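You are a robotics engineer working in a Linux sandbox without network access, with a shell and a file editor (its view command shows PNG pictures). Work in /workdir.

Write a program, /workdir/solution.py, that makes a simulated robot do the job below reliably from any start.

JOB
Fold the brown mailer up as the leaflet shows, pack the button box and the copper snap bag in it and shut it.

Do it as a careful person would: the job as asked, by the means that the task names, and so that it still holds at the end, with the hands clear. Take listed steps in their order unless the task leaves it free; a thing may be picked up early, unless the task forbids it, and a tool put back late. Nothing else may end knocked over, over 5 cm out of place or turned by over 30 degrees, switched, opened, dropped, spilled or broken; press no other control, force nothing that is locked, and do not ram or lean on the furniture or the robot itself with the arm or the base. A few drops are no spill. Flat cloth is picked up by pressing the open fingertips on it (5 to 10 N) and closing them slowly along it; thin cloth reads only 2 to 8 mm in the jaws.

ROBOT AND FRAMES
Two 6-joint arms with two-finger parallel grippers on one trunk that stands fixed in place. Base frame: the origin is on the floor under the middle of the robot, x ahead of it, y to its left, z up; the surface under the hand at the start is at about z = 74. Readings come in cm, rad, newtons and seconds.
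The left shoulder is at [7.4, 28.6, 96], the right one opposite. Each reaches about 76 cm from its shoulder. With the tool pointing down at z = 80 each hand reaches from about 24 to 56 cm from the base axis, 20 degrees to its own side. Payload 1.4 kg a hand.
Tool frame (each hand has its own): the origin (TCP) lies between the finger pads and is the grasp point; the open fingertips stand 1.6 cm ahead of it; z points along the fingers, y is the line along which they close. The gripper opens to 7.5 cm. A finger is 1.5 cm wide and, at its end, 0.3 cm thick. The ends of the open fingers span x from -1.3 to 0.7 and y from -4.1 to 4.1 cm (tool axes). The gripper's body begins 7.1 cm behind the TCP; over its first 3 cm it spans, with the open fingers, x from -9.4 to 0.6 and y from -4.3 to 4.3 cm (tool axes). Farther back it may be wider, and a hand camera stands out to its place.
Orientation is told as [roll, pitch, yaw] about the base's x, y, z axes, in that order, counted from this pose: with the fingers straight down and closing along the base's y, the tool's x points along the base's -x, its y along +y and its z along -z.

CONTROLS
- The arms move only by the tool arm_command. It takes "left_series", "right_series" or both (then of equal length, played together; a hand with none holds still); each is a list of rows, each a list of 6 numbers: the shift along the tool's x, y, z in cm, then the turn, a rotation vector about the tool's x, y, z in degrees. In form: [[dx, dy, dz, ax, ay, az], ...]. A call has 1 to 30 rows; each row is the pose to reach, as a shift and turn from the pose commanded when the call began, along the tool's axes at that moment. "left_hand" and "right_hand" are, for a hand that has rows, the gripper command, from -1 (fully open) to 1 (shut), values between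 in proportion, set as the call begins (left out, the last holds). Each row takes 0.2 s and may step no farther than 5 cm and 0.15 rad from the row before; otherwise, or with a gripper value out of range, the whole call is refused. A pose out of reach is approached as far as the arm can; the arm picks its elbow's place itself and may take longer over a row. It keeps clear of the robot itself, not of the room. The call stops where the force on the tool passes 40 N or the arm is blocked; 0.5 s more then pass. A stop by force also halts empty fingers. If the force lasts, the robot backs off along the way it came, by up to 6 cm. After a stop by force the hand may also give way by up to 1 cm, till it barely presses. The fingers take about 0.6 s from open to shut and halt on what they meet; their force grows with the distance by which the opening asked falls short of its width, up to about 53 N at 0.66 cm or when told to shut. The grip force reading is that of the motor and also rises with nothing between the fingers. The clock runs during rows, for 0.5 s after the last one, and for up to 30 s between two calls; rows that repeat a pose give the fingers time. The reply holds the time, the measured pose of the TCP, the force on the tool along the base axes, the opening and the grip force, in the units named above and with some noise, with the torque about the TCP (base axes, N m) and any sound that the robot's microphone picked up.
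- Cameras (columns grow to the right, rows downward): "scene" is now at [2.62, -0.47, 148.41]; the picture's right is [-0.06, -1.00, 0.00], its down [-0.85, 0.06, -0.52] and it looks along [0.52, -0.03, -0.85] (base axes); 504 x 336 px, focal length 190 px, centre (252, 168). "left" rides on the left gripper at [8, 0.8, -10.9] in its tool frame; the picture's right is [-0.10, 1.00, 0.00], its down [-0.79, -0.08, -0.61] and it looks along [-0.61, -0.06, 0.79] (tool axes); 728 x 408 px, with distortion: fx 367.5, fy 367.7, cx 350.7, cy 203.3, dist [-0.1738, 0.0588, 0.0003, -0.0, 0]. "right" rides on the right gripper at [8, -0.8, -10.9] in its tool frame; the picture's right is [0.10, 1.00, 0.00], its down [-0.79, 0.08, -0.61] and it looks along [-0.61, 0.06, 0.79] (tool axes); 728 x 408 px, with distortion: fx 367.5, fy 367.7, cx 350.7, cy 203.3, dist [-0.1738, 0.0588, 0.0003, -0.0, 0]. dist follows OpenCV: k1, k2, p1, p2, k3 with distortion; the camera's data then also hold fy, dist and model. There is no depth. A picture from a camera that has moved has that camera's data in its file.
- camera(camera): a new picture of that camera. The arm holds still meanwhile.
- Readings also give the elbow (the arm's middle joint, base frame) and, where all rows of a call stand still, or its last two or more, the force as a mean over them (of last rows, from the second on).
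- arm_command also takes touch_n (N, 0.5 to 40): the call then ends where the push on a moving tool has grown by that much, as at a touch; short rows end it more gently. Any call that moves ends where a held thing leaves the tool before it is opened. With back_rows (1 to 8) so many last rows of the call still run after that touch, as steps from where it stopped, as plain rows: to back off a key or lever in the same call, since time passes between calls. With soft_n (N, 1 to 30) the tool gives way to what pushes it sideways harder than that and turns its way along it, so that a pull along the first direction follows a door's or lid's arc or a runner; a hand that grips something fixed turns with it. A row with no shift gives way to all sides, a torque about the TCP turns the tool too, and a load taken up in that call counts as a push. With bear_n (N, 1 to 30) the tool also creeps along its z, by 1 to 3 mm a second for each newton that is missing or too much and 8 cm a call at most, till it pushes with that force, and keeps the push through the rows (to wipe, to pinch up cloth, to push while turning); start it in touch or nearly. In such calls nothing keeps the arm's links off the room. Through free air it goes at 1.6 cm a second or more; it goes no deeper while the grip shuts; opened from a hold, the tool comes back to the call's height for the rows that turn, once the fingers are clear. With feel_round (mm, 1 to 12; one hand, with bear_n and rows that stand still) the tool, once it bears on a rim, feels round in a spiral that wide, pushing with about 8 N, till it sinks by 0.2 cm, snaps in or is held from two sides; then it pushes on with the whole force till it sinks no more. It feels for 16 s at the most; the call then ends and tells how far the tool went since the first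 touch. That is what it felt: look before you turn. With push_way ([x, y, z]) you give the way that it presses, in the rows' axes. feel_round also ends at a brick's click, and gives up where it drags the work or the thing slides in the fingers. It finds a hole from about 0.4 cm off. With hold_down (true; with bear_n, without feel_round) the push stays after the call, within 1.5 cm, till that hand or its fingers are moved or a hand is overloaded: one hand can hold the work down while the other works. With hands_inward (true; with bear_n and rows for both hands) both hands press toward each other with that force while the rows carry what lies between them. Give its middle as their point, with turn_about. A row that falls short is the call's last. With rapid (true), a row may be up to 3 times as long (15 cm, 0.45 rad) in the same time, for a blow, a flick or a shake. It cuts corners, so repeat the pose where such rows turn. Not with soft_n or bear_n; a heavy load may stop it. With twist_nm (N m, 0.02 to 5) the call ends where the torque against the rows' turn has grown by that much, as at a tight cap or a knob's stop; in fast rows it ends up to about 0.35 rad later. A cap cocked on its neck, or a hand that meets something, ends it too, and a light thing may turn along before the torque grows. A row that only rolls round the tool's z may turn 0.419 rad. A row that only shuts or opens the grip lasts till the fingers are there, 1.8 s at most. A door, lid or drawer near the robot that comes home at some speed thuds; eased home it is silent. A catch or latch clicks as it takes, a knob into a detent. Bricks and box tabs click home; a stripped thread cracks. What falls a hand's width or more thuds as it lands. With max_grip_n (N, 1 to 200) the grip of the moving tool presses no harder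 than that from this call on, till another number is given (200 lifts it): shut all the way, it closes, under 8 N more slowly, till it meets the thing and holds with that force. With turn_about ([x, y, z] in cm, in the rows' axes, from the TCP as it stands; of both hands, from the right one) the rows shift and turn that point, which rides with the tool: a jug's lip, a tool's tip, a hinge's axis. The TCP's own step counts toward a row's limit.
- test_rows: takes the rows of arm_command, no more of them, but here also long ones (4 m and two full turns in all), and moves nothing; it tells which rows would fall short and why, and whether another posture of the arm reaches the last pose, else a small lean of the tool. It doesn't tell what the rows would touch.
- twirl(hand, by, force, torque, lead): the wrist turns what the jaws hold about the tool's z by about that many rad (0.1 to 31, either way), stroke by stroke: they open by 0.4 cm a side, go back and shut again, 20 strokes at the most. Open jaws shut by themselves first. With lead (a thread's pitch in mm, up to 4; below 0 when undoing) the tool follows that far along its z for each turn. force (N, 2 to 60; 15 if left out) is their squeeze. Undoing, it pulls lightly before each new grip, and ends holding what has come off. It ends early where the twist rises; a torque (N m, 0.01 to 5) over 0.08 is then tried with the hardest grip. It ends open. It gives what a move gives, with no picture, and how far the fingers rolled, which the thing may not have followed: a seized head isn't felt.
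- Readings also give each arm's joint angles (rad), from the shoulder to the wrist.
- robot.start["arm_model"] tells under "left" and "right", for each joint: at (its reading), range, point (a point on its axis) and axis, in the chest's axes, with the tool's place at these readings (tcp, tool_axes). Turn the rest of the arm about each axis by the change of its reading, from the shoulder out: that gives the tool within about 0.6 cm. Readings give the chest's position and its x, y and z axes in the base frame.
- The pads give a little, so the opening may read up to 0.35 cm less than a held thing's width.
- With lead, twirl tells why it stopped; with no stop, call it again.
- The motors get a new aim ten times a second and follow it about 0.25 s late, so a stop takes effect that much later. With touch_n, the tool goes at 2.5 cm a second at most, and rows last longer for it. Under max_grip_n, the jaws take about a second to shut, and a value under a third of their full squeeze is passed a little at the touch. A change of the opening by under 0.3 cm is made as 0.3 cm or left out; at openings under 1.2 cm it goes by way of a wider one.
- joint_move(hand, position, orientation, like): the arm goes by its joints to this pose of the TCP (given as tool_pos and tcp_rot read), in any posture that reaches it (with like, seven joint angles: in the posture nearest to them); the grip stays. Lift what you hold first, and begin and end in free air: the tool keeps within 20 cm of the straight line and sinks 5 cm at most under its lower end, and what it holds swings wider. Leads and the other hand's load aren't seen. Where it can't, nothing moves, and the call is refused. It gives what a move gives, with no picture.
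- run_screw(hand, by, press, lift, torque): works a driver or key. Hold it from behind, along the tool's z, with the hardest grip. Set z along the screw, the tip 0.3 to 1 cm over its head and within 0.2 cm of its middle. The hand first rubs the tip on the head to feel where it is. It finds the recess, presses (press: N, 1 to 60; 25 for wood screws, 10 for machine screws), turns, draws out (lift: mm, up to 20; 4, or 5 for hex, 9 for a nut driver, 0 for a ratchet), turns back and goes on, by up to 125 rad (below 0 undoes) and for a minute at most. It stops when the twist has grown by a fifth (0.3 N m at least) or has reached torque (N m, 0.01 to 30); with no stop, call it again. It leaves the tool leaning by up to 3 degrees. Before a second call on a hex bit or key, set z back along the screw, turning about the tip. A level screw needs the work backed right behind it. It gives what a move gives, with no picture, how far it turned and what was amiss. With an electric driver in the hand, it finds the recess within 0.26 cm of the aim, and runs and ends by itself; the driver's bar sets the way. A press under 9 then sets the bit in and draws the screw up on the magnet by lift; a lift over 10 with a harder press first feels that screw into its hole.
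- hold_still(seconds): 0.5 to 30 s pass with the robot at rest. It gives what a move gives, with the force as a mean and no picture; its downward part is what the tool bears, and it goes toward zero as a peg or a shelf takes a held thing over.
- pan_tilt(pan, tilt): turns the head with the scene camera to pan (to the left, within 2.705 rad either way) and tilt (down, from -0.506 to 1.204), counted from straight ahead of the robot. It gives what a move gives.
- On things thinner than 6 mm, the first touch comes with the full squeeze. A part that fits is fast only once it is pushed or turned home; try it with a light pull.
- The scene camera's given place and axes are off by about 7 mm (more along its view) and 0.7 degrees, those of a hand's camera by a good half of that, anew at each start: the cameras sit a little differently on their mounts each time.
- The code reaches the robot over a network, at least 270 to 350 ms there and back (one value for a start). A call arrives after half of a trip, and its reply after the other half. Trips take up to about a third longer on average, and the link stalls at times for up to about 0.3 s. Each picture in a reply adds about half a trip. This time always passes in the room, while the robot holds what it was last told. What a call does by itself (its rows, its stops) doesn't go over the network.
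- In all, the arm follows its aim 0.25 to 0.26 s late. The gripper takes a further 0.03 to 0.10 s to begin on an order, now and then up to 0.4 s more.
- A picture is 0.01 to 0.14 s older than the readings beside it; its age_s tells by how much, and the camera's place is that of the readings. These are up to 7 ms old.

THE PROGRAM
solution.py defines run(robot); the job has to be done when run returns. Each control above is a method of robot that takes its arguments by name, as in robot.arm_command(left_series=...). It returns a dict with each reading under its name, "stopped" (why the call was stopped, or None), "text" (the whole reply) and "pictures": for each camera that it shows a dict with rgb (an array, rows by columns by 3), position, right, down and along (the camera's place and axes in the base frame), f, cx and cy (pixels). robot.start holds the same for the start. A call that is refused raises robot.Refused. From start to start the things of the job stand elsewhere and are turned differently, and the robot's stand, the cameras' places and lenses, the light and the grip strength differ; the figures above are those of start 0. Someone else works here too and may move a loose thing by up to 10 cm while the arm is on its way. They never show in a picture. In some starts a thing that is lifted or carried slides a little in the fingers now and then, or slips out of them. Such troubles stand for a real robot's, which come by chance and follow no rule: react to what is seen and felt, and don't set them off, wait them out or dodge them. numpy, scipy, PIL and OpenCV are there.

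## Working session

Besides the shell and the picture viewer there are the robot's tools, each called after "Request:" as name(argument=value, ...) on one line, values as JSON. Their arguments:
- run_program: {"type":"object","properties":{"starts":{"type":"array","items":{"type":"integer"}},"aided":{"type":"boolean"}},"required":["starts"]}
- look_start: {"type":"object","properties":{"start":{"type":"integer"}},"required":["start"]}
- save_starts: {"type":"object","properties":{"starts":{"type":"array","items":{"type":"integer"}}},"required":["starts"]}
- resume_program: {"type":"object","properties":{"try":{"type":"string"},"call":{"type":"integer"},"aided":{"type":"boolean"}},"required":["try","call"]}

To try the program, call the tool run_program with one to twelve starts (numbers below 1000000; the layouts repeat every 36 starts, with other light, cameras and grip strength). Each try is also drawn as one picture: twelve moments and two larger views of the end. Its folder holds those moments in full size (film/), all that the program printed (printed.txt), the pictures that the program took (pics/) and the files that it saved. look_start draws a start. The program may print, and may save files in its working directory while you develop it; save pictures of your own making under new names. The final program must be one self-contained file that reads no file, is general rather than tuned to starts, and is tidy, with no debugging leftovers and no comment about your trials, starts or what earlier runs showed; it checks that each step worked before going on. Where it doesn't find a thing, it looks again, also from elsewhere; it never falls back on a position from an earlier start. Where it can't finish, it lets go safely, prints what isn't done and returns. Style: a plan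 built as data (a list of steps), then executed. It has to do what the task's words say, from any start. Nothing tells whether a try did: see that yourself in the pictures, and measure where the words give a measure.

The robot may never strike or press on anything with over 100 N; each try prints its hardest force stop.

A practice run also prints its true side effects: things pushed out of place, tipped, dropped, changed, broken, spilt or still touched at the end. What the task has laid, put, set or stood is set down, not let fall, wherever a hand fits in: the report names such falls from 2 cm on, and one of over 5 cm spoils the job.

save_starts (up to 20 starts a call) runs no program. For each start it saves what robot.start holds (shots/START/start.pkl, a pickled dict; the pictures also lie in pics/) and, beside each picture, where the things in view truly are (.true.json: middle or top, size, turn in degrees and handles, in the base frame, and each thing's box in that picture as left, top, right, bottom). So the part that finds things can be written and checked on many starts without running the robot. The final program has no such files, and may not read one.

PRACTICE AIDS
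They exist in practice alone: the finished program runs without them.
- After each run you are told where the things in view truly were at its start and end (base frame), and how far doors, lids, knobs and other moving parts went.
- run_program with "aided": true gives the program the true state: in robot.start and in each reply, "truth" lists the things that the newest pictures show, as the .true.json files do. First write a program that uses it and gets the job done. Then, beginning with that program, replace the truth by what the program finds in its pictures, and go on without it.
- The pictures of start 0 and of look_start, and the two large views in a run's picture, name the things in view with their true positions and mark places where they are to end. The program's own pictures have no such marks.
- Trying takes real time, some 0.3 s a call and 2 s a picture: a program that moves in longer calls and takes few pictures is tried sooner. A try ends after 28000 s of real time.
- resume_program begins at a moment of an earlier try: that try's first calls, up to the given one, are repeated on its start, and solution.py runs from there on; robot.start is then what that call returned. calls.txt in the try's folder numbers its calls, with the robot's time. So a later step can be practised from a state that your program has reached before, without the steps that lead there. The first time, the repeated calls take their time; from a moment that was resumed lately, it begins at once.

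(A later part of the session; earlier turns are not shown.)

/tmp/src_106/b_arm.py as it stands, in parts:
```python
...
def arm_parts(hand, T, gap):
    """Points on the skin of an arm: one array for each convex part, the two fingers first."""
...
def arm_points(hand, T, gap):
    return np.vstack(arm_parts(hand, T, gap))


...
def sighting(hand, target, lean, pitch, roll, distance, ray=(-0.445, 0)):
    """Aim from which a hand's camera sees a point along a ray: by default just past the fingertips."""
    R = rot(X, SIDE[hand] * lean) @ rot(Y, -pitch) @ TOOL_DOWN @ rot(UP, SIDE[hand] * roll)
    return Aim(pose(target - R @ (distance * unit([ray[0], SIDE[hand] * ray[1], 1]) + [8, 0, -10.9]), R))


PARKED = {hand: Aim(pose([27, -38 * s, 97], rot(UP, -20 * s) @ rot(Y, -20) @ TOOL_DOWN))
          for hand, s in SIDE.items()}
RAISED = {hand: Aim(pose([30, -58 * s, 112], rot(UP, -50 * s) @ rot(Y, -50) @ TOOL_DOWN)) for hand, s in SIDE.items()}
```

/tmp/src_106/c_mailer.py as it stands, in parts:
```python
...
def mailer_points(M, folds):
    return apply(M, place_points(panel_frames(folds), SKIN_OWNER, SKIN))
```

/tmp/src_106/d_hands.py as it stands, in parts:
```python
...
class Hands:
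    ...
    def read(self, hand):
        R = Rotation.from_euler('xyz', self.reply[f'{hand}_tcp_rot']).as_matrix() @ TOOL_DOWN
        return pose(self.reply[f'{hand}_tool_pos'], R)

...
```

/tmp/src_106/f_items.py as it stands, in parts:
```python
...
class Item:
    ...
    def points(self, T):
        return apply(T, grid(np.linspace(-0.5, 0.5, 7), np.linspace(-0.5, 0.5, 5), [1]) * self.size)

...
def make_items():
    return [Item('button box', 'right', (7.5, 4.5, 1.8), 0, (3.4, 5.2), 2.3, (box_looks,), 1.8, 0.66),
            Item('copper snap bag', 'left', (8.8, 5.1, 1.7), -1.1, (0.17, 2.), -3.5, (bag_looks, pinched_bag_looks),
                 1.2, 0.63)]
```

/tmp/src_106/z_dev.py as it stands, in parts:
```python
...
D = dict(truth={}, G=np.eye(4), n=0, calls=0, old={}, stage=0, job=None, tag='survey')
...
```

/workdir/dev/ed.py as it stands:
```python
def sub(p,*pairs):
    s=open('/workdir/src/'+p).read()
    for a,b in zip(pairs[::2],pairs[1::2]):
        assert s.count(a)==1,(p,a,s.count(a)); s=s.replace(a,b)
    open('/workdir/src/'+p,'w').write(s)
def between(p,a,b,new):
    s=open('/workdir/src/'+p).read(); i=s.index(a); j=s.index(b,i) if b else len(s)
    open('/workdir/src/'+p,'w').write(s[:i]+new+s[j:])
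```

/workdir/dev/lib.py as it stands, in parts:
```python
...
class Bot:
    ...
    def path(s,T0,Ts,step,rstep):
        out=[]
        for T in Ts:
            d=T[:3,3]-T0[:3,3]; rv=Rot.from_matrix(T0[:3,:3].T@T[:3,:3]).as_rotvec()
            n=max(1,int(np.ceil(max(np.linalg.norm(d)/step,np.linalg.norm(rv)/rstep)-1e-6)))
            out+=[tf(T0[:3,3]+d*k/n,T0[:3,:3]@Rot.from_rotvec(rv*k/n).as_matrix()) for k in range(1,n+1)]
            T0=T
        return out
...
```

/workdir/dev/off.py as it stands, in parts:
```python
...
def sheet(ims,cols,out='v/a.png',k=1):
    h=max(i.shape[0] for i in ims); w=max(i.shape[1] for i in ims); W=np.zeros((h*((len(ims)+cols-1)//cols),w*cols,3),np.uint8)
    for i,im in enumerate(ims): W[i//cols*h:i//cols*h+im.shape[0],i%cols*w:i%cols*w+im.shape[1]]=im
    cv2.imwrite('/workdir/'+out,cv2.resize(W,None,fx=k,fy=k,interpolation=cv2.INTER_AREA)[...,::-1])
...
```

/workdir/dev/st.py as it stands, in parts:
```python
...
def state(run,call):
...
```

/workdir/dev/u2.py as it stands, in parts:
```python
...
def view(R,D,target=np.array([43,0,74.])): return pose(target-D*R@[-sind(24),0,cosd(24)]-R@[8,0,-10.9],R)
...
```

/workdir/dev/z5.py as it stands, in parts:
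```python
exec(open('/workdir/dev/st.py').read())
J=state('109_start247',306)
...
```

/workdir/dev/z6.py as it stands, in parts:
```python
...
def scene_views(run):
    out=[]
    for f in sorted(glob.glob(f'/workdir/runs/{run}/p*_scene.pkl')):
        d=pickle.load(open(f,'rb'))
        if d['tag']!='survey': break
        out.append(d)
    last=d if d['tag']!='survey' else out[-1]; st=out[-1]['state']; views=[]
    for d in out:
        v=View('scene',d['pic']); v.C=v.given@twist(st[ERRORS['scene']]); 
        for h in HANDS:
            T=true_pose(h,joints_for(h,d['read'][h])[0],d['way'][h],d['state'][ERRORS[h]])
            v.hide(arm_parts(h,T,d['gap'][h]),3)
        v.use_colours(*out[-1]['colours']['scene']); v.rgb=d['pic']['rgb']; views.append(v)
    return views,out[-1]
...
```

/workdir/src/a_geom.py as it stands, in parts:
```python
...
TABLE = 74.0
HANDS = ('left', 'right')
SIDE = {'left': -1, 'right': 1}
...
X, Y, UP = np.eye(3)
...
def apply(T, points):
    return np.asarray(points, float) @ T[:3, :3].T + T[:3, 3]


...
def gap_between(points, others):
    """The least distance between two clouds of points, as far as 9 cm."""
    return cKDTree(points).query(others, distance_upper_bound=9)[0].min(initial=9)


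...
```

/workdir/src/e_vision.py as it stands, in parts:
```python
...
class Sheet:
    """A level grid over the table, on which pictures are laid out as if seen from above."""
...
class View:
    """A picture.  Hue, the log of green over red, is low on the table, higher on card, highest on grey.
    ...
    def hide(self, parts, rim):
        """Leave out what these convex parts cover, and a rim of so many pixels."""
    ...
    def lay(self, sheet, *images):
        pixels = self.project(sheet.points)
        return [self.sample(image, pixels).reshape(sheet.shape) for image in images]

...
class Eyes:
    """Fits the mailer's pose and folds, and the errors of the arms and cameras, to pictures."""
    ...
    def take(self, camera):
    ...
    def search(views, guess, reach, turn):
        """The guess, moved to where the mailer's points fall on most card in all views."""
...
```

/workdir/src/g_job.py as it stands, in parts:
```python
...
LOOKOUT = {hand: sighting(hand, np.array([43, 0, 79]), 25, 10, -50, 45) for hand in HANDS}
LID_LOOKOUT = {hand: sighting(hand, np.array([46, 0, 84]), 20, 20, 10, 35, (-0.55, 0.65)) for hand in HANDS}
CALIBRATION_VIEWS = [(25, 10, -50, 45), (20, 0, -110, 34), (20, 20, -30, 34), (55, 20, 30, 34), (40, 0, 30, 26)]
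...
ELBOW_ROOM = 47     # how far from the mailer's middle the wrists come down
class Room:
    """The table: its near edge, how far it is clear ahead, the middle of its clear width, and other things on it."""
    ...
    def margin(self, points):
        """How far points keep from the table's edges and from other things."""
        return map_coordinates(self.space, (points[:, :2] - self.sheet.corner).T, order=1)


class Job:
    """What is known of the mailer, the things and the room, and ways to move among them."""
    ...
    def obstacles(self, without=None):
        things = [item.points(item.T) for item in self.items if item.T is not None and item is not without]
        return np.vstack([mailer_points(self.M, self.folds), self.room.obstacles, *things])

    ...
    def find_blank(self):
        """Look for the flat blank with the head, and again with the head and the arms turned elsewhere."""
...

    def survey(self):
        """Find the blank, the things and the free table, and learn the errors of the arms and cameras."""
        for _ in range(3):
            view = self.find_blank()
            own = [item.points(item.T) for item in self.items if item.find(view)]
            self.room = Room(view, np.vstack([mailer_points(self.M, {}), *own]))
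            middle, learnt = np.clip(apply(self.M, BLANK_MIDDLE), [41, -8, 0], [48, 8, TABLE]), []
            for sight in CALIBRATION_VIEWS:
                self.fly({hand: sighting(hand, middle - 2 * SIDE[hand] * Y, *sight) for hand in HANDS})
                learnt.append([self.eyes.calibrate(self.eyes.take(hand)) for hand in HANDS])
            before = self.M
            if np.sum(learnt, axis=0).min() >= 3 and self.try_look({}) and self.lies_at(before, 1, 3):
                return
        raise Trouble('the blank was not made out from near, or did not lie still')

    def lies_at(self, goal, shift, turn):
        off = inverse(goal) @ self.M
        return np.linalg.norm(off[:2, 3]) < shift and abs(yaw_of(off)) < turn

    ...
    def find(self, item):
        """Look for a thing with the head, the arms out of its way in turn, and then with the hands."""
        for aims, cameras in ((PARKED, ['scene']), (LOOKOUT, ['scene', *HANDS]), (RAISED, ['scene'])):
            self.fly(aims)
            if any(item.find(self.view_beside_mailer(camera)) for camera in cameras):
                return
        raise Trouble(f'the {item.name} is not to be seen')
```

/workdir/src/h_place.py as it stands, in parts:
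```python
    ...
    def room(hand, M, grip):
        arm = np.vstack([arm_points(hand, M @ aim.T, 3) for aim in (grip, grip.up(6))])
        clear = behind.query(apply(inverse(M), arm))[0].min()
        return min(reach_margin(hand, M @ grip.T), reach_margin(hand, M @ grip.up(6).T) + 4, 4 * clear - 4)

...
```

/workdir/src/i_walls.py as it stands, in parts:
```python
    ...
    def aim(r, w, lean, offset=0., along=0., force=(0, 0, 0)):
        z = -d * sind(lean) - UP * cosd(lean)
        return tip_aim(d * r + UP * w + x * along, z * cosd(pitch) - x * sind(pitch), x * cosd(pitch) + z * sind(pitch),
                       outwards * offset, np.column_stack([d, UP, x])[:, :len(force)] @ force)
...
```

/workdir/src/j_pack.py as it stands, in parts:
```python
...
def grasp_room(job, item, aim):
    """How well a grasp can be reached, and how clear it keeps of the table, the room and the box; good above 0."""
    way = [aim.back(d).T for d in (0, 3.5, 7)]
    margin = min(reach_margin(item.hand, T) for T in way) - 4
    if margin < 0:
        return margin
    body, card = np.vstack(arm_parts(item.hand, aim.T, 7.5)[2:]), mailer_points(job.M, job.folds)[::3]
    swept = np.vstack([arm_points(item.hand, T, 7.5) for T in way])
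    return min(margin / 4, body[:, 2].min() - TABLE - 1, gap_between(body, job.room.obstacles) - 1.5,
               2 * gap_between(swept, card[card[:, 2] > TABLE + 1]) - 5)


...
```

View /workdir/v/a.png

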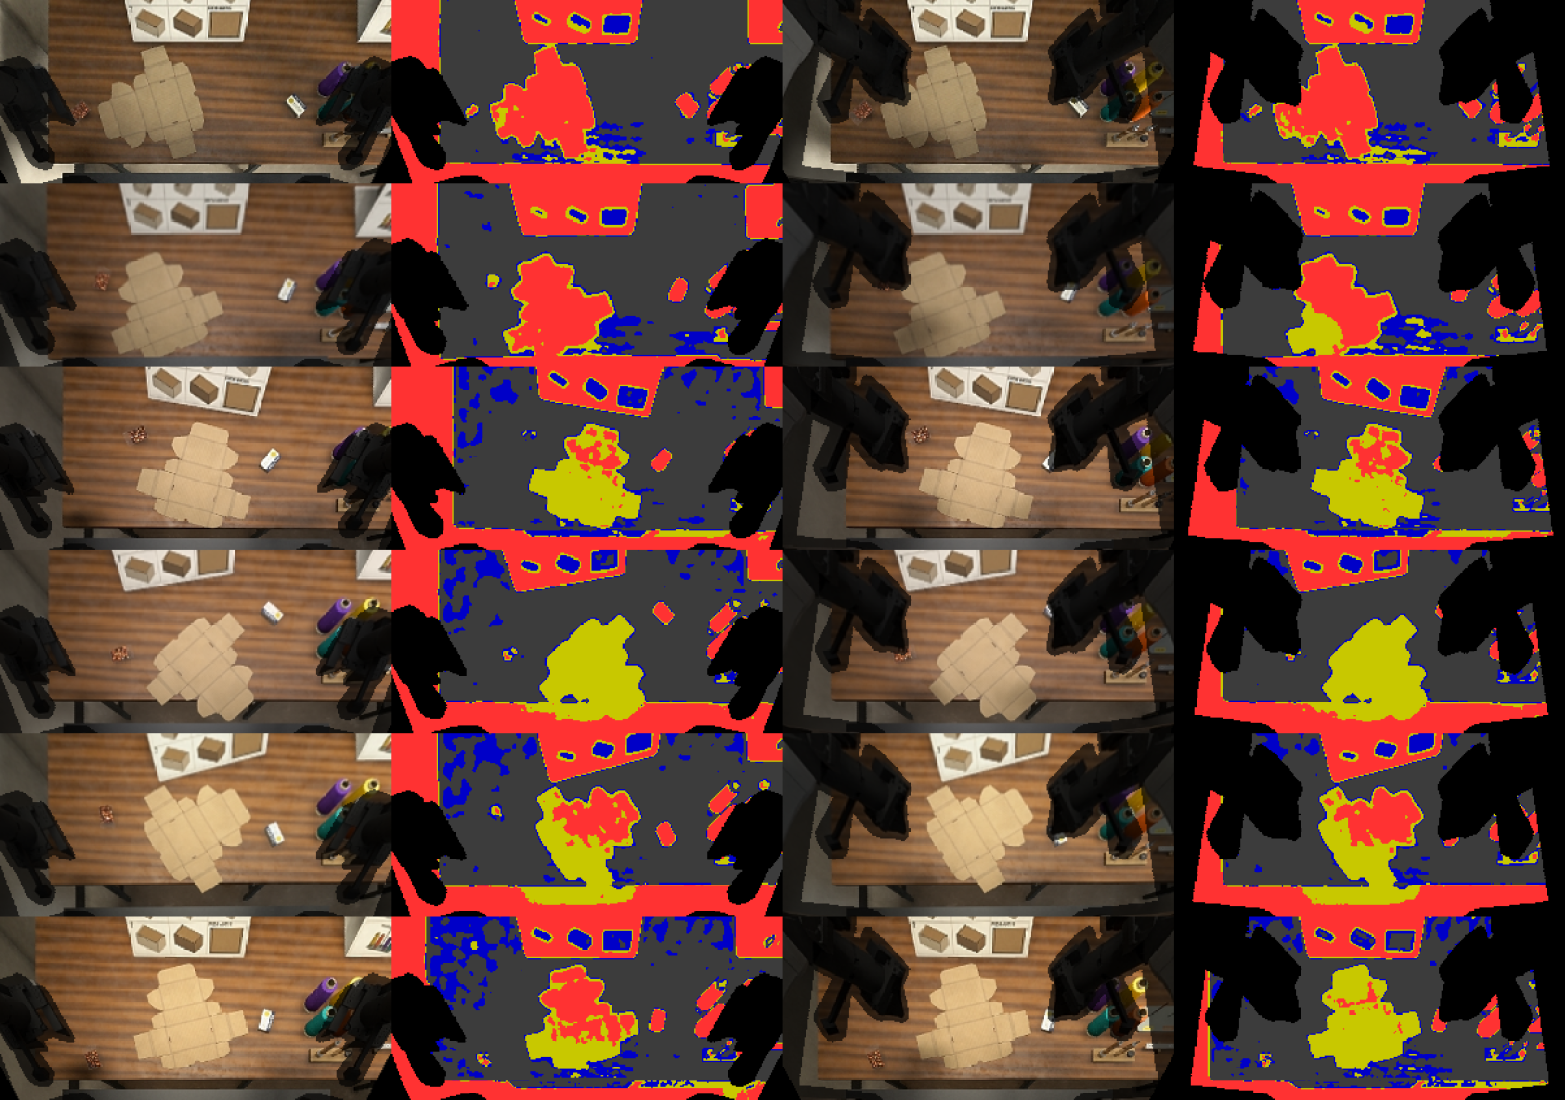

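```bash
cd /workdir; cat > dev/z7.py <<'E'
exec(open('/workdir/dev/z6.py').read().split('if __name__')[0])
ims=[]
for run in sys.argv[1:]:
    views,d=scene_views(run); S=Sheet([50,0],np.array([35,75]),2)
    for v in views[1:2]:
        r,g,b,card,free,light,t0=v.lay(S,*np.moveaxis(np.float32(v.rgb),2,0),v.card,v.free,v.light,v.tones[0])
        im=np.uint8(np.dstack([r,g,b])); im[free<.5]//=3; ims.append(im[::-1,::-1])
        m=np.zeros_like(im); m[card>-.5]=0,0,200; m[card>0]=200,200,0; m[card>.5]=255,50,50; m[free<.5]=40; ims.append(m[::-1,::-1])
        u=np.abs(light-gaussian_filter(light,(0,3))); u=gaussian_filter(u*(free>.9),1.5)
        m=np.zeros_like(im); m[u>.04]=0,0,200; m[u>.06]=200,200,0; m[u>.09]=255,50,50; m[free<.5]=40; ims.append(m[::-1,::-1])
        u=np.median(t0[(free>.5)&(card<0)])-t0
        m=np.zeros_like(im); m[u>.1]=0,0,200; m[u>.15]=200,200,0; m[u>.2]=255,50,50; m[free<.5]=40; ims.append(m[::-1,::-1])
sheet(ims,4,k=1.3)
E
python3 dev/z7.py 109_start247 109_start249 109_start237 109_start243 109_start248 108_start234
```

```text
(no output)
```

View /workdir/v/a.png

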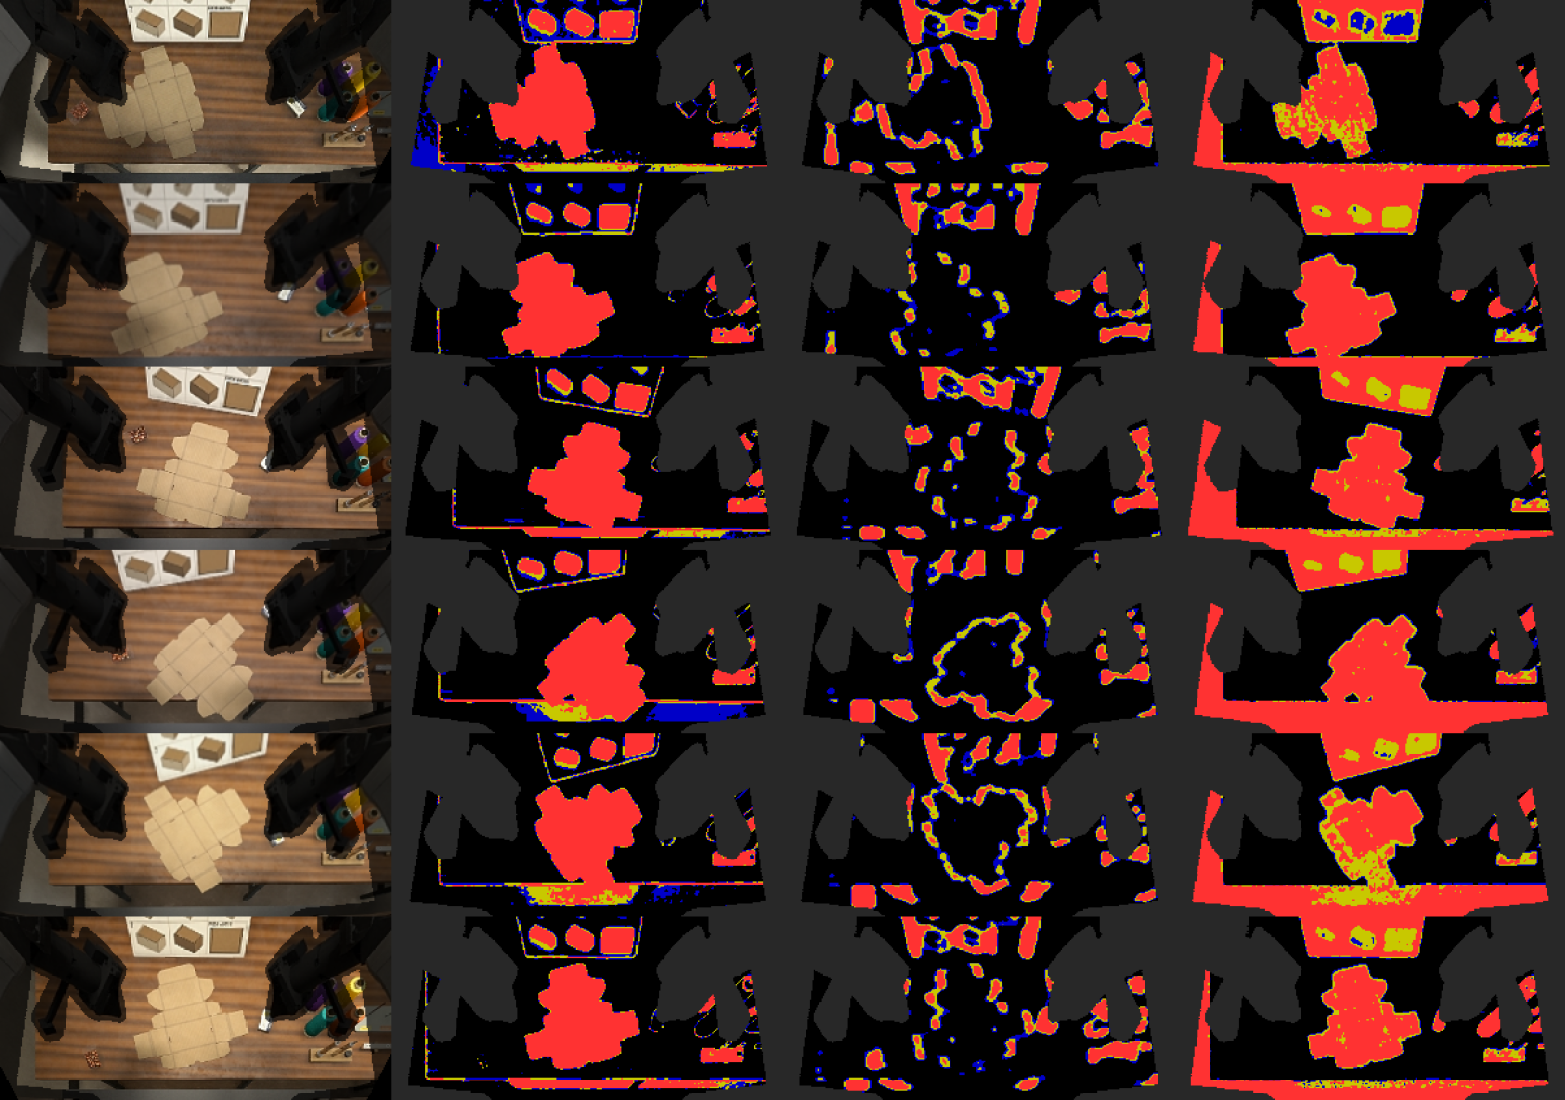

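```bash
cd /workdir; cp -r src /tmp/src_109; cat > /tmp/e1.py <<'E'
exec(open('dev/ed.py').read())
between('g_job.py','class Room:','    def margin(self, points):','''class Room:
    """The table: its near edge, how far it is clear ahead, the middle of its clear width, and other things on it."""

    def __init__(self):
        self.sheet = Sheet([50, 0], np.array([35, 75]), 1)
        self.unlike = np.full(self.sheet.shape, np.inf)     # how unlike the bare table each spot has looked

    def learn(self, view, own_points):
        """Add a view of the head, in which the job's own things lie at these points."""
        sheet = self.sheet
        x, y, _ = sheet.points.T.reshape(3, *sheet.shape)
        hue, card, free = view.lay(sheet, gaussian_filter(view.hue, 1), gaussian_filter(view.card, 1.5), view.free)
        foreign = (cKDTree(own_points[:, :2]).query(sheet.points[:, :2])[0] > 3).reshape(sheet.shape)
        unlike = foreign * (np.abs(hue - view.table_hue) + (card > 0.5))
        self.unlike = np.minimum(self.unlike, np.where(free > 0.5, unlike, np.inf))
        known, wood, bare = self.unlike < np.inf, self.unlike < 0.11, self.unlike < 0.16
        share = lambda part, axis: (wood & part).sum(axis) / ((known & part).sum(axis) + 1)
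        self.edge = x[np.argmax(share(np.abs(y) < 40, 1) > 0.6), 0] + 1
        ends = y[0, share((x > self.edge) & (x < self.edge + 35), 0) > 0.3]
        inset = np.min([x - self.edge, y - ends.min(initial=0), ends.max(initial=0) - y], axis=0)
        clutter = known & ~bare & (inset > 3)       # the edges may run a little aslant
        self.far = x[((clutter & (np.abs(y) < 25)).sum(1) > 8) & (x[:, 0] > self.edge + 25), 0].min(initial=85)
        left, right = ((s * y)[clutter & (x < 55) & (s * y > 30)].min(initial=ELBOW_ROOM) for s in (1, -1))
        self.middle = np.clip(left - right, -5, 5)
        self.space = distance_transform_edt(np.pad(bare & (inset > 0), 1))[1:-1, 1:-1]
        self.obstacles = np.vstack([sheet.points[clutter.ravel()] + h * UP for h in range(1, 14, 3)])

''')
E
python3 /tmp/e1.py; cat dev/ed.py; sed -n 1,50p src/g_job.py
```

```text
def sub(p,*pairs):
    s=open('/workdir/src/'+p).read()
    for a,b in zip(pairs[::2],pairs[1::2]):
        assert s.count(a)==1,(p,a,s.count(a)); s=s.replace(a,b)
    open('/workdir/src/'+p,'w').write(s)
def between(p,a,b,new):
    s=open('/workdir/src/'+p).read(); i=s.index(a); j=s.index(b,i) if b else len(s)
    open('/workdir/src/'+p,'w').write(s[:i]+new+s[j:])


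# ------------------------------------------------------------------------------ looking and moving

LOOKOUT = {hand: sighting(hand, np.array([43, 0, 79]), 25, 10, -50, 45) for hand in HANDS}
LID_LOOKOUT = {hand: sighting(hand, np.array([46, 0, 84]), 20, 20, 10, 35, (-0.55, 0.65)) for hand in HANDS}
CALIBRATION_VIEWS = [(25, 10, -50, 45), (20, 0, -110, 34), (20, 20, -30, 34), (55, 20, 30, 34), (40, 0, 30, 26)]
BLANK_MIDDLE = np.array([0, 6, 0])
ELBOW_ROOM = 47     # how far from the mailer's middle the wrists come down


class Room:
    """The table: its near edge, how far it is clear ahead, the middle of its clear width, and other things on it."""

    def __init__(self):
        self.sheet = Sheet([50, 0], np.array([35, 75]), 1)
        self.unlike = np.full(self.sheet.shape, np.inf)     # how unlike the bare table each spot has looked

    def learn(self, view, own_points):
        """Add a view of the head, in which the job's own things lie at these points."""
        sheet = self.sheet
        x, y, _ = sheet.points.T.reshape(3, *sheet.shape)
        hue, card, free = view.lay(sheet, gaussian_filter(view.hue, 1), gaussian_filter(view.card, 1.5), view.free)
        foreign = (cKDTree(own_points[:, :2]).query(sheet.points[:, :2])[0] > 3).reshape(sheet.shape)
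        unlike = foreign * (np.abs(hue - view.table_hue) + (card > 0.5))
        self.unlike = np.minimum(self.unlike, np.where(free > 0.5, unlike, np.inf))
        known, wood, bare = self.unlike < np.inf, self.unlike < 0.11, self.unlike < 0.16
        share = lambda part, axis: (wood & part).sum(axis) / ((known & part).sum(axis) + 1)
        self.edge = x[np.argmax(share(np.abs(y) < 40, 1) > 0.6), 0] + 1
        ends = y[0, share((x > self.edge) & (x < self.edge + 35), 0) > 0.3]
        inset = np.min([x - self.edge, y - ends.min(initial=0), ends.max(initial=0) - y], axis=0)
        clutter = known & ~bare & (inset > 3)       # the edges may run a little aslant
        self.far = x[((clutter & (np.abs(y) < 25)).sum(1) > 8) & (x[:, 0] > self.edge + 25), 0].min(initial=85)
        left, right = ((s * y)[clutter & (x < 55) & (s * y > 30)].min(initial=ELBOW_ROOM) for s in (1, -1))
        self.middle = np.clip(left - right, -5, 5)
        self.space = distance_transform_edt(np.pad(bare & (inset > 0), 1))[1:-1, 1:-1]
        self.obstacles = np.vstack([sheet.points[clutter.ravel()] + h * UP for h in range(1, 14, 3)])

    def margin(self, points):
        """How far points keep from the table's edges and from other things."""
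        return map_coordinates(self.space, (points[:, :2] - self.sheet.corner).T, order=1)


class Job:
    """What is known of the mailer, the things and the room, and ways to move among them."""

    def __init__(self, robot):
        self.hands = Hands(robot)
        self.eyes = Eyes(self.hands)
        self.items, self.room, self.load, self.pressed = make_items(), None, None, False
```

```bash
cd /workdir; cat > /tmp/e2.py <<'E'
exec(open('dev/ed.py').read())
sub('g_job.py','''    def survey(self):
''','''    def take_in(self, view):
        """Find the things in a view of the head, unless they are known, and learn the table round them."""
        own = [item.points(item.T) for item in self.items if item.T is not None or item.find(view)]
        self.room.learn(view, np.vstack([mailer_points(self.M, {}), *own]))

    def survey(self):
''','''            view = self.find_blank()
            own = [item.points(item.T) for item in self.items if item.find(view)]
            self.room = Room(view, np.vstack([mailer_points(self.M, {}), *own]))
''','''            self.room = Room()
            for item in self.items:
                item.T = None
            self.take_in(self.find_blank())
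''','''self.lies_at(before, 1, 3):
                return
''','''self.lies_at(before, 1, 3):
                return self.take_in(self.eyes.take('scene'))        # the arms now hide other parts of the table
''','''        self.unlike = np.full(self.sheet.shape, np.inf)     # how unlike the bare table each spot has looked
''','''        self.unlike = np.full(self.sheet.shape, np.inf)     # how unlike the bare table each spot has looked
        self.obstacles = np.zeros((0, 3))
''','make_items(), None, None, False','make_items(), Room(), None, False')
sub('j_pack.py','''    body, card = np.vstack(arm_parts(item.hand, aim.T, 7.5)[2:]), mailer_points(job.M, job.folds)[::3]
    swept = np.vstack([arm_points(item.hand, T, 7.5) for T in way])
    return min(margin / 4, body[:, 2].min() - TABLE - 1, gap_between(body, job.room.obstacles) - 1.5,
''','''    arms, card = [arm_parts(item.hand, T, 7.5) for T in way], mailer_points(job.M, job.folds)[::3]
    swept, body = (np.vstack([part for arm in arms for part in arm[first:]]) for first in (0, 2))
    return min(margin / 4, body[:, 2].min() - TABLE - 1, gap_between(body, job.room.obstacles) - 3,
''')
E
python3 /tmp/e2.py; cat > dev/z8.py <<'E'
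# merged room maps of runs, against the saved ones
exec(open('/workdir/dev/z6.py').read().split('if __name__')[0]); exec(open('/workdir/dev/st.py').read())
ims=[]; rooms={}
for f in sorted(sum((glob.glob('/workdir/runs/'+a) for a in sys.argv[1:]),[])):
    run=os.path.basename(f)
    try: J=state(run,25); views,d=scene_views(run)
    except Exception as e: print(run,'skip',e); continue
    old=J.room; J.room=Room()
    for v in (views[0],views[-1]): J.take_in(v)
    R=J.room; rooms[run]=dict(vars(R)); rooms[run].pop('sheet')
    if abs(old.edge-R.edge)>1 or abs(old.far-R.far)>2 or old.middle!=R.middle: print(run,old.edge,R.edge,old.far,R.far,old.middle,R.middle)
    im=np.uint8(np.dstack([R.space>0]*3)*90); c=(R.obstacles[:,:2]-R.sheet.corner).round().astype(int); im[c[:,0],c[:,1]]=255,60,60
    for it in J.items:
        if it.T is not None: c=(it.points(it.T)[:,:2]-R.sheet.corner).round().astype(int); im[c[:,0].clip(0,70),c[:,1].clip(0,150)]=60,255,60
    for n,t in J.D['truth'].items():
        if 'cone' in n and 'thread' in n or 'rod' in n: c=(apply(J.D['G'],t['centre'])[:2]-R.sheet.corner).round().astype(int); im[c[0].clip(0,70),c[1].clip(0,150)]=0,255,255
    im=cv2.resize(im[::-1,::-1],None,fx=2,fy=2,interpolation=0); cv2.putText(im,f'{run[9:]} {R.middle:.0f}',(110,135),0,.5,(255,255,0)); ims.append(np.pad(im,[(2,2),(2,2),(0,0)],constant_values=200))
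pickle.dump(rooms,open('/tmp/rooms.pkl','wb'))
while len(ims)%6: ims.append(ims[0]*0)
cv2.imwrite('/workdir/v/a.png',np.vstack([np.hstack(ims[i:i+6]) for i in range(0,len(ims),6)])[...,::-1])
E
python3 dev/z8.py '100_*' '104_*' '107_*' '108_*' '109_*'
```

```text
100_start107 25.0 29.0 69.0 63.0 0.0 5.0
100_start80 29.0 34.0 69.0 76.0 5.0 5.0
100_start81 21.0 23.0 63.0 49.0 1.0 0.0
100_start83 24.0 23.0 68.0 67.0 0 5.0
100_start86 20.0 29.0 64.0 55.0 0 -5.0
100_start97 25.0 23.0 71.0 70.0 0.0 5.0
104_start180 30.0 34.0 73.0 61.0 0.0 5.0
104_start183 25.0 20.0 71.0 64.0 0.0 0.0
104_start192 24.0 23.0 69.0 68.0 0.0 1.0
104_start199 25.0 21.0 71.0 63.0 0.0 5.0
104_start213 22.0 20.0 63.0 53.0 0.0 -2.0
107_start217 25.0 20.0 68.0 64.0 0.0 -5.0
107_start219 20.0 19.0 62.0 62.0 1.0 0.0
107_start220 28.0 20.0 69.0 64.0 0.0 -5.0
107_start223 28.0 25.0 69.0 68.0 0.0 0.0
107_start224 25.0 34.0 68.0 60.0 0.0 5.0
107_start244 29.0 29.0 72.0 75.0 0.0 5.0
108_start219 20.0 19.0 62.0 62.0 1.0 0.0
108_start234 30.0 24.0 73.0 54.0 0.0 -3.0
109_start237 24.0 25.0 69.0 68.0 0.0 5.0
109_start238 28.0 28.0 74.0 64.0 0.0 0.0
109_start239 22.0 20.0 63.0 61.0 0.0 0.0
109_start241 22.0 23.0 63.0 70.0 0.0 5.0
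109_start243 30.0 28.0 73.0 72.0 0.0 0.0
109_start249 21.0 20.0 66.0 66.0 0.0 1.0
```

View /workdir/v/a.png

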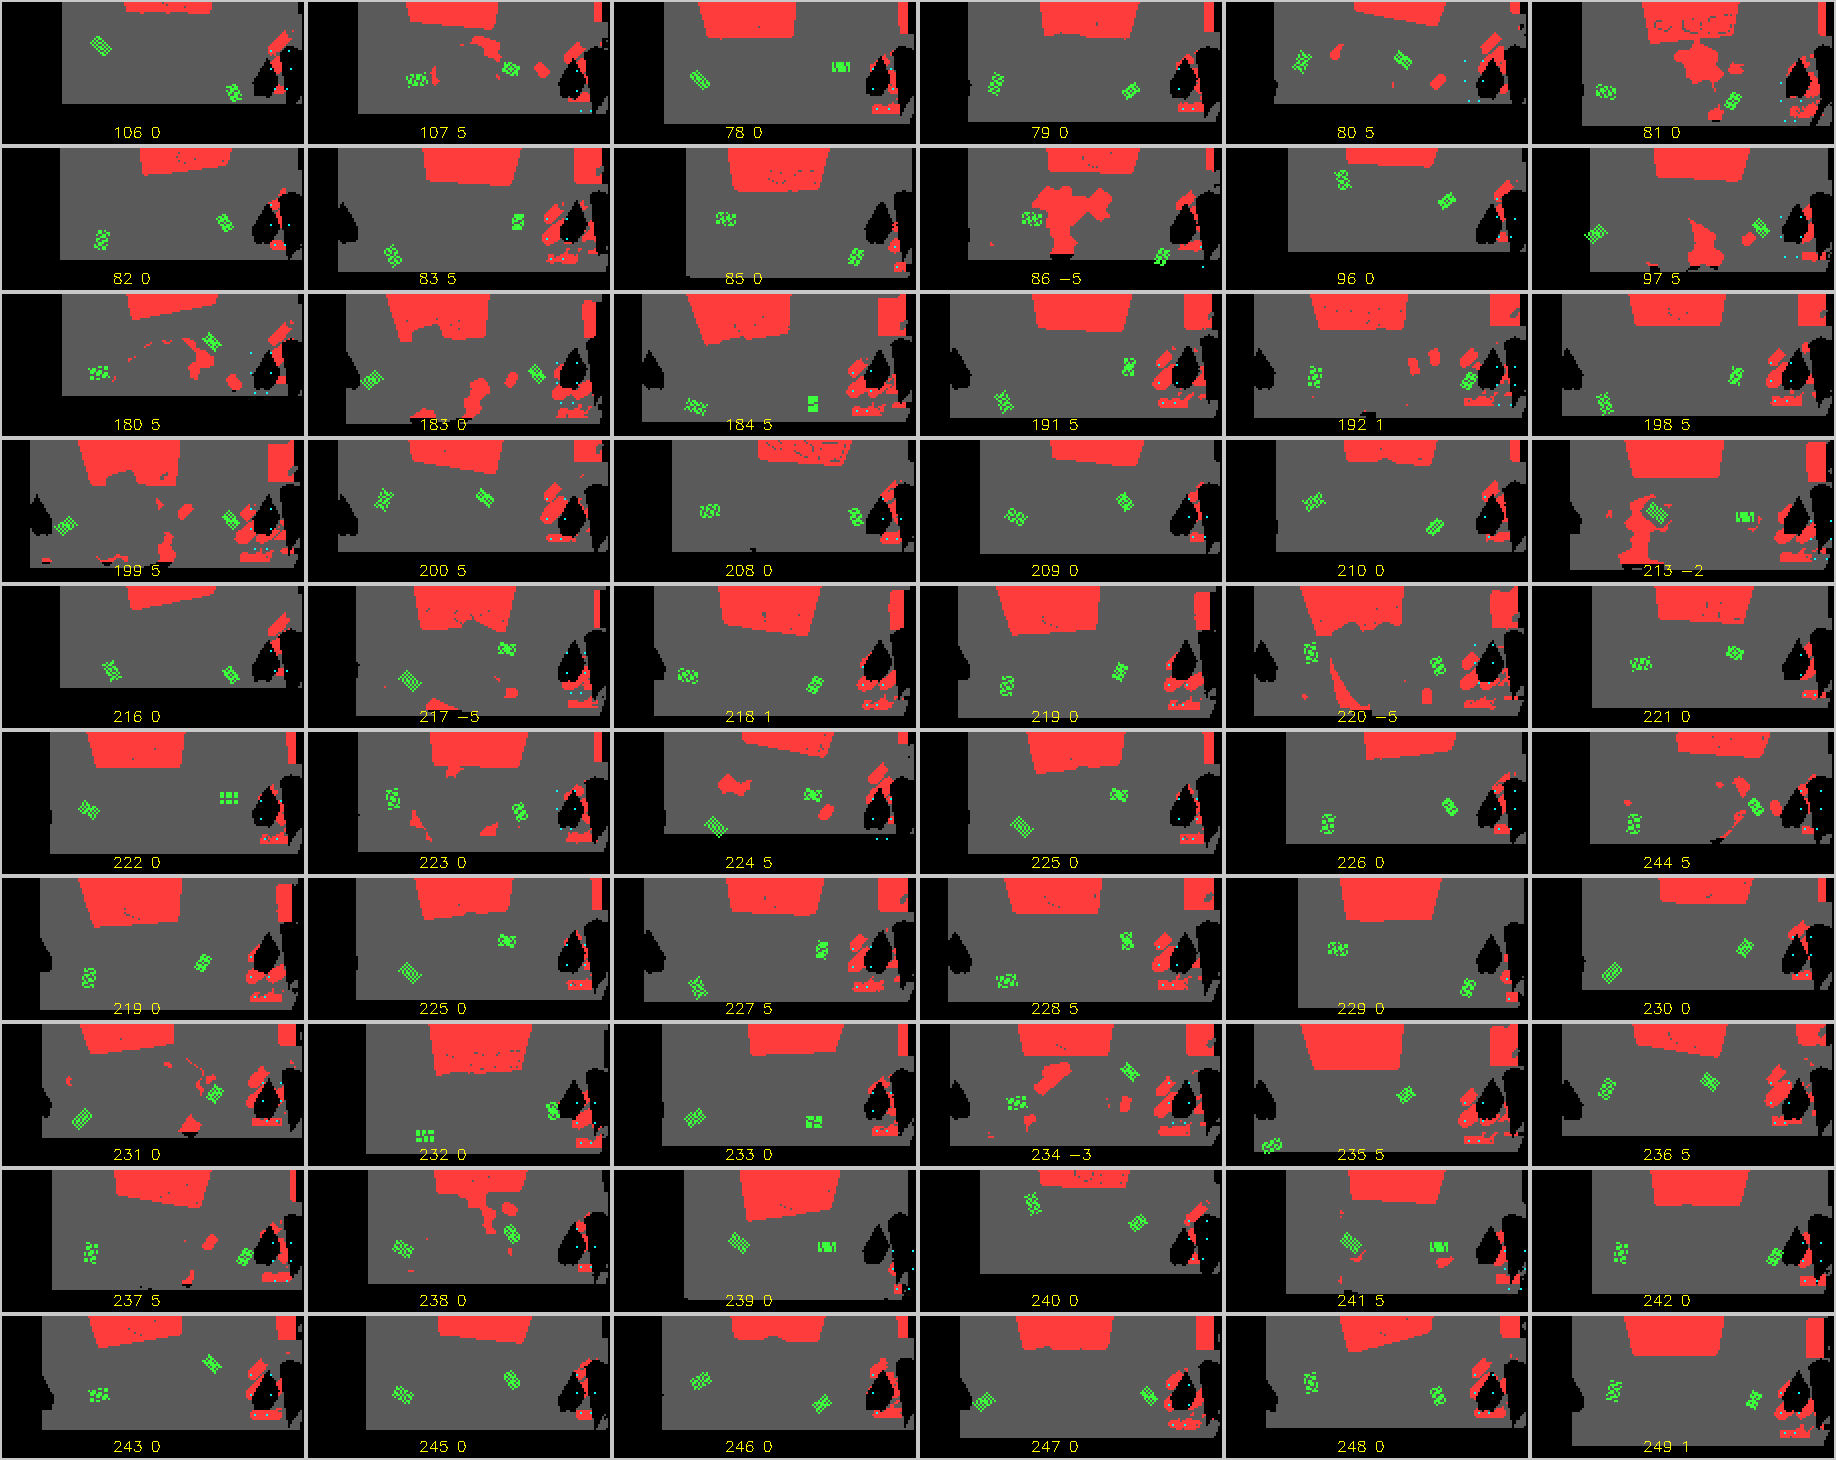

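```bash
cd /workdir; python3 - <<'E'
s=open('dev/z8.py').read()
s=s.replace("""    try: J=state(run,25); views,d=scene_views(run)
    except Exception as e: print(run,'skip',e); continue
    old=J.room; J.room=Room()
""","""    views,d=scene_views(run)
    J=Job.__new__(Job); J.eyes=Eyes.__new__(Eyes); J.eyes.state=d['state']; J.items=make_items(); J.D=dict(truth=d['truth'],G=np.eye(4))
    for it in J.items: it.T=d['items'][it.name]
    m=re.search(r'edge (\\S+) far (\\S+)(?: mid (\\S+))?',open(f+'/printed.txt').read()); old=Room(); old.edge,old.far,old.middle=(float(g or 0) for g in m.groups()); J.room=Room()
""")
open('dev/z8.py','w').write(s)
E
python3 dev/z8.py '100_*' '104_*' '107_*' '108_*' '109_*'
```

```text
100_start107 28.0 29.0 72.0 73.0 0.0 2.0
100_start83 24.0 23.0 68.0 67.0 0.0 5.0
100_start86 21.0 29.0 73.0 73.0 0.0 0.0
104_start213 21.0 20.0 67.0 67.0 0.0 1.0
107_start219 20.0 19.0 62.0 62.0 1.0 0.0
108_start219 20.0 19.0 62.0 62.0 1.0 0.0
108_start234 21.0 24.0 70.0 70.0 -5.0 5.0
109_start239 22.0 20.0 63.0 61.0 0.0 0.0
109_start243 30.0 28.0 73.0 72.0 0.0 0.0
109_start249 21.0 20.0 66.0 66.0 0.0 1.0
```

View /workdir/v/a.png

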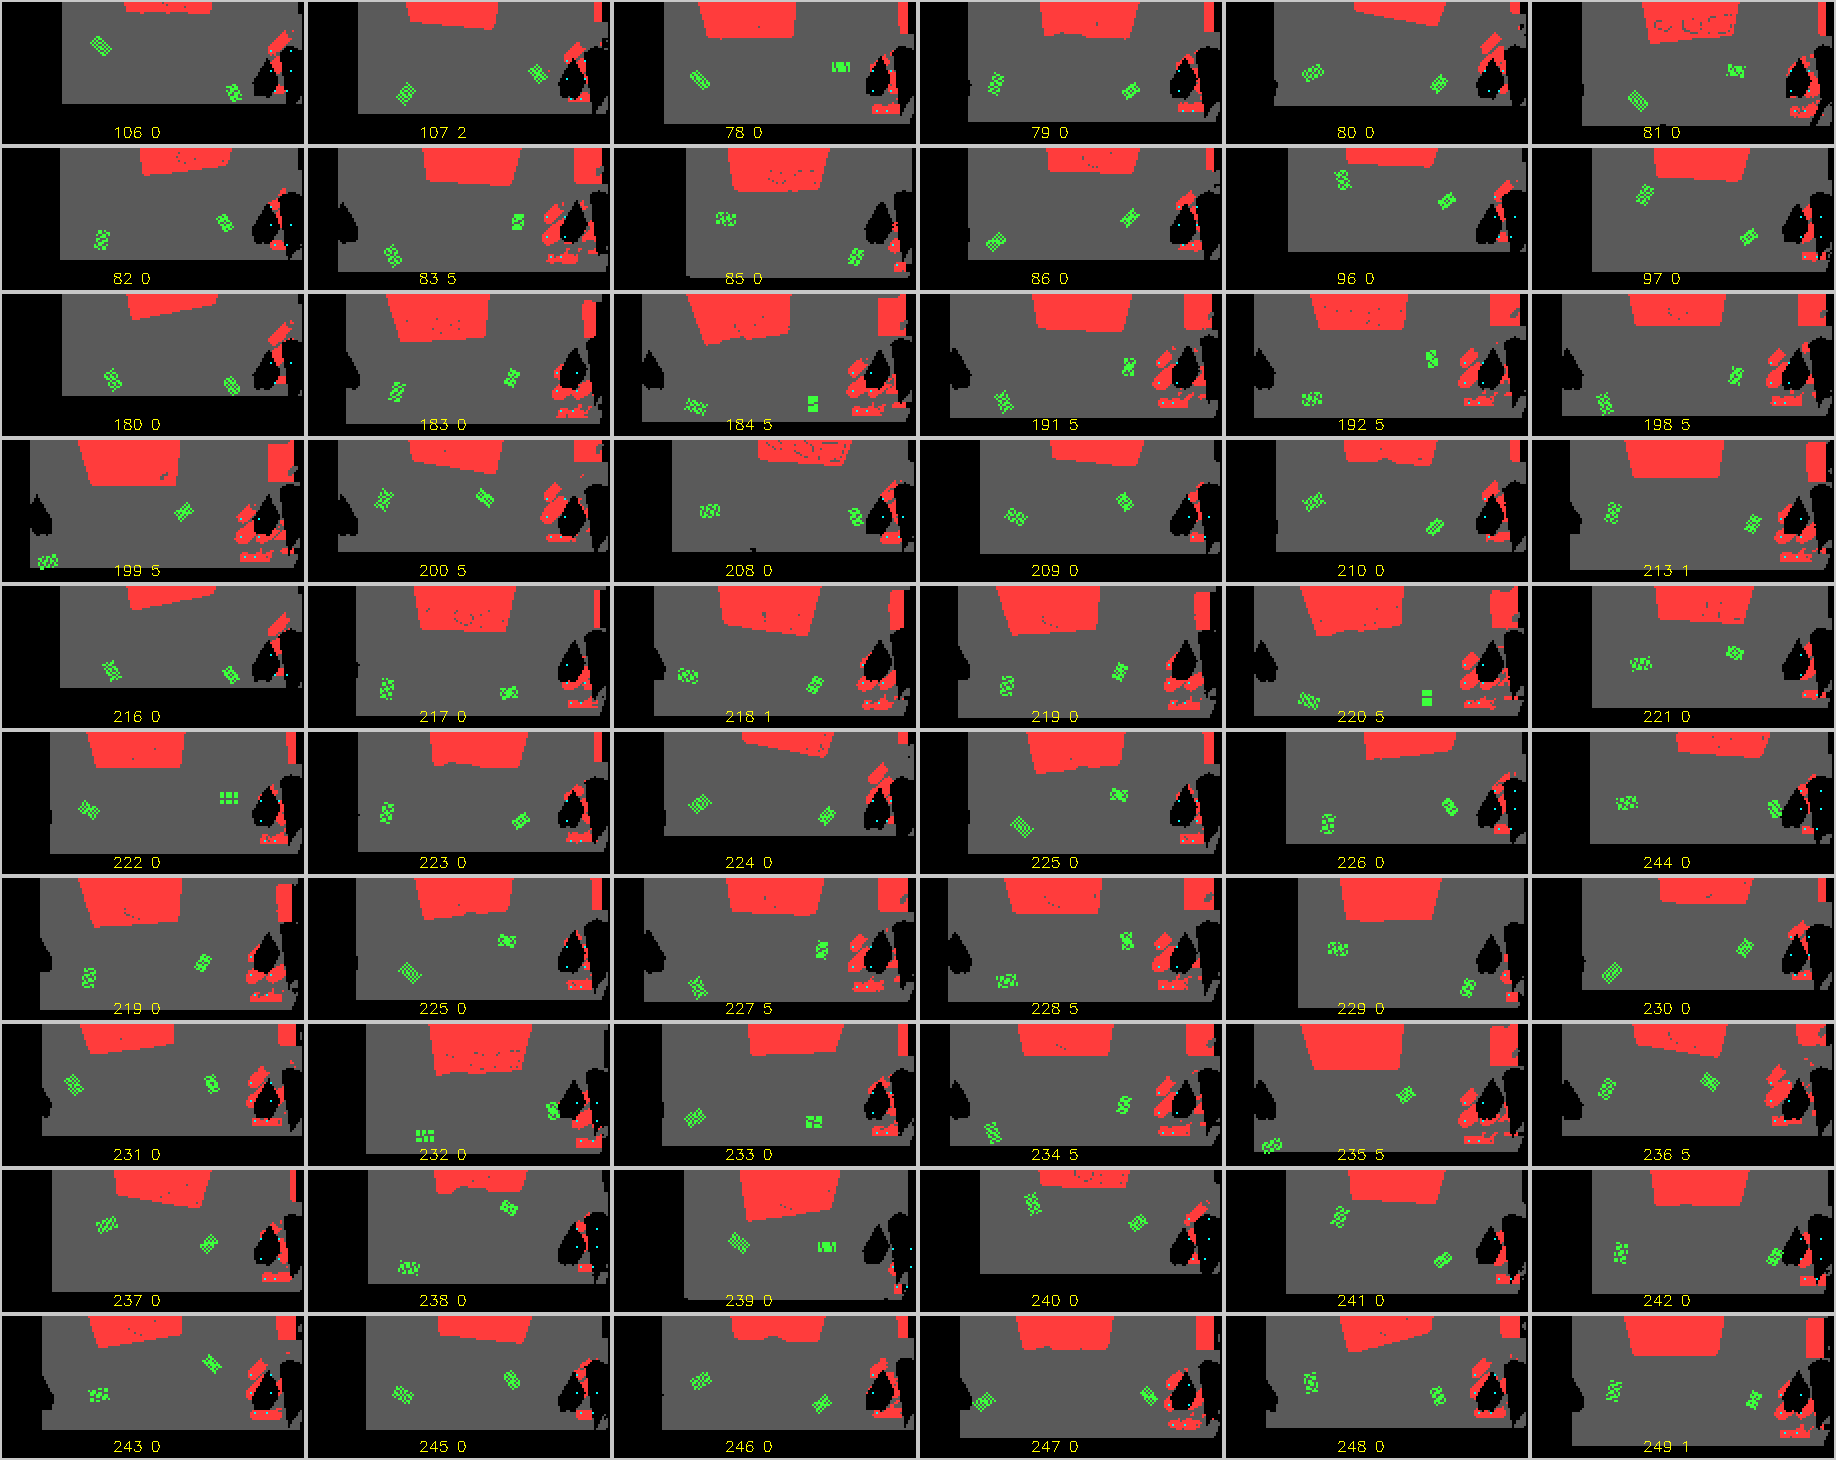

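```bash
cd /workdir; cat > dev/z9.py <<'E'
exec(open('/workdir/dev/z6.py').read().split('if __name__')[0])
views,d=scene_views('109_start247'); S=Sheet([50,0],np.array([35,75]),2); ims=[]
def hidden(aims):
    v=View('scene',d['pic'])
    for h in HANDS: v.hide(arm_parts(h,aims[h].T,7.5),3)
    return v.lay(S,v.free)[0]<.5
P=hidden(PARKED); L=hidden(LOOKOUT); mid=np.array([44,0,TABLE])
c=[{h:sighting(h,mid-2*SIDE[h]*Y,*s) for h in HANDS} for s in CALIBRATION_VIEWS]+[LID_LOOKOUT,RAISED]
for a in c:
    H=hidden(a); im=np.uint8(np.dstack([H*120+(H&P&L)*135,P*120,L*120])); ims.append(np.pad(im[::-1,::-1],[(2,2),(2,2),(0,0)],constant_values=255))
    print((H&P&L).sum()/4,(H&P).sum()/4)
sheet(ims,3,k=1.5)
E
python3 dev/z9.py
```

```text
990.75 1255.25
1008.5 1537.0
656.5 1150.5
573.5 1053.25
903.25 1373.0
897.25 1403.75
141.0 141.0
```

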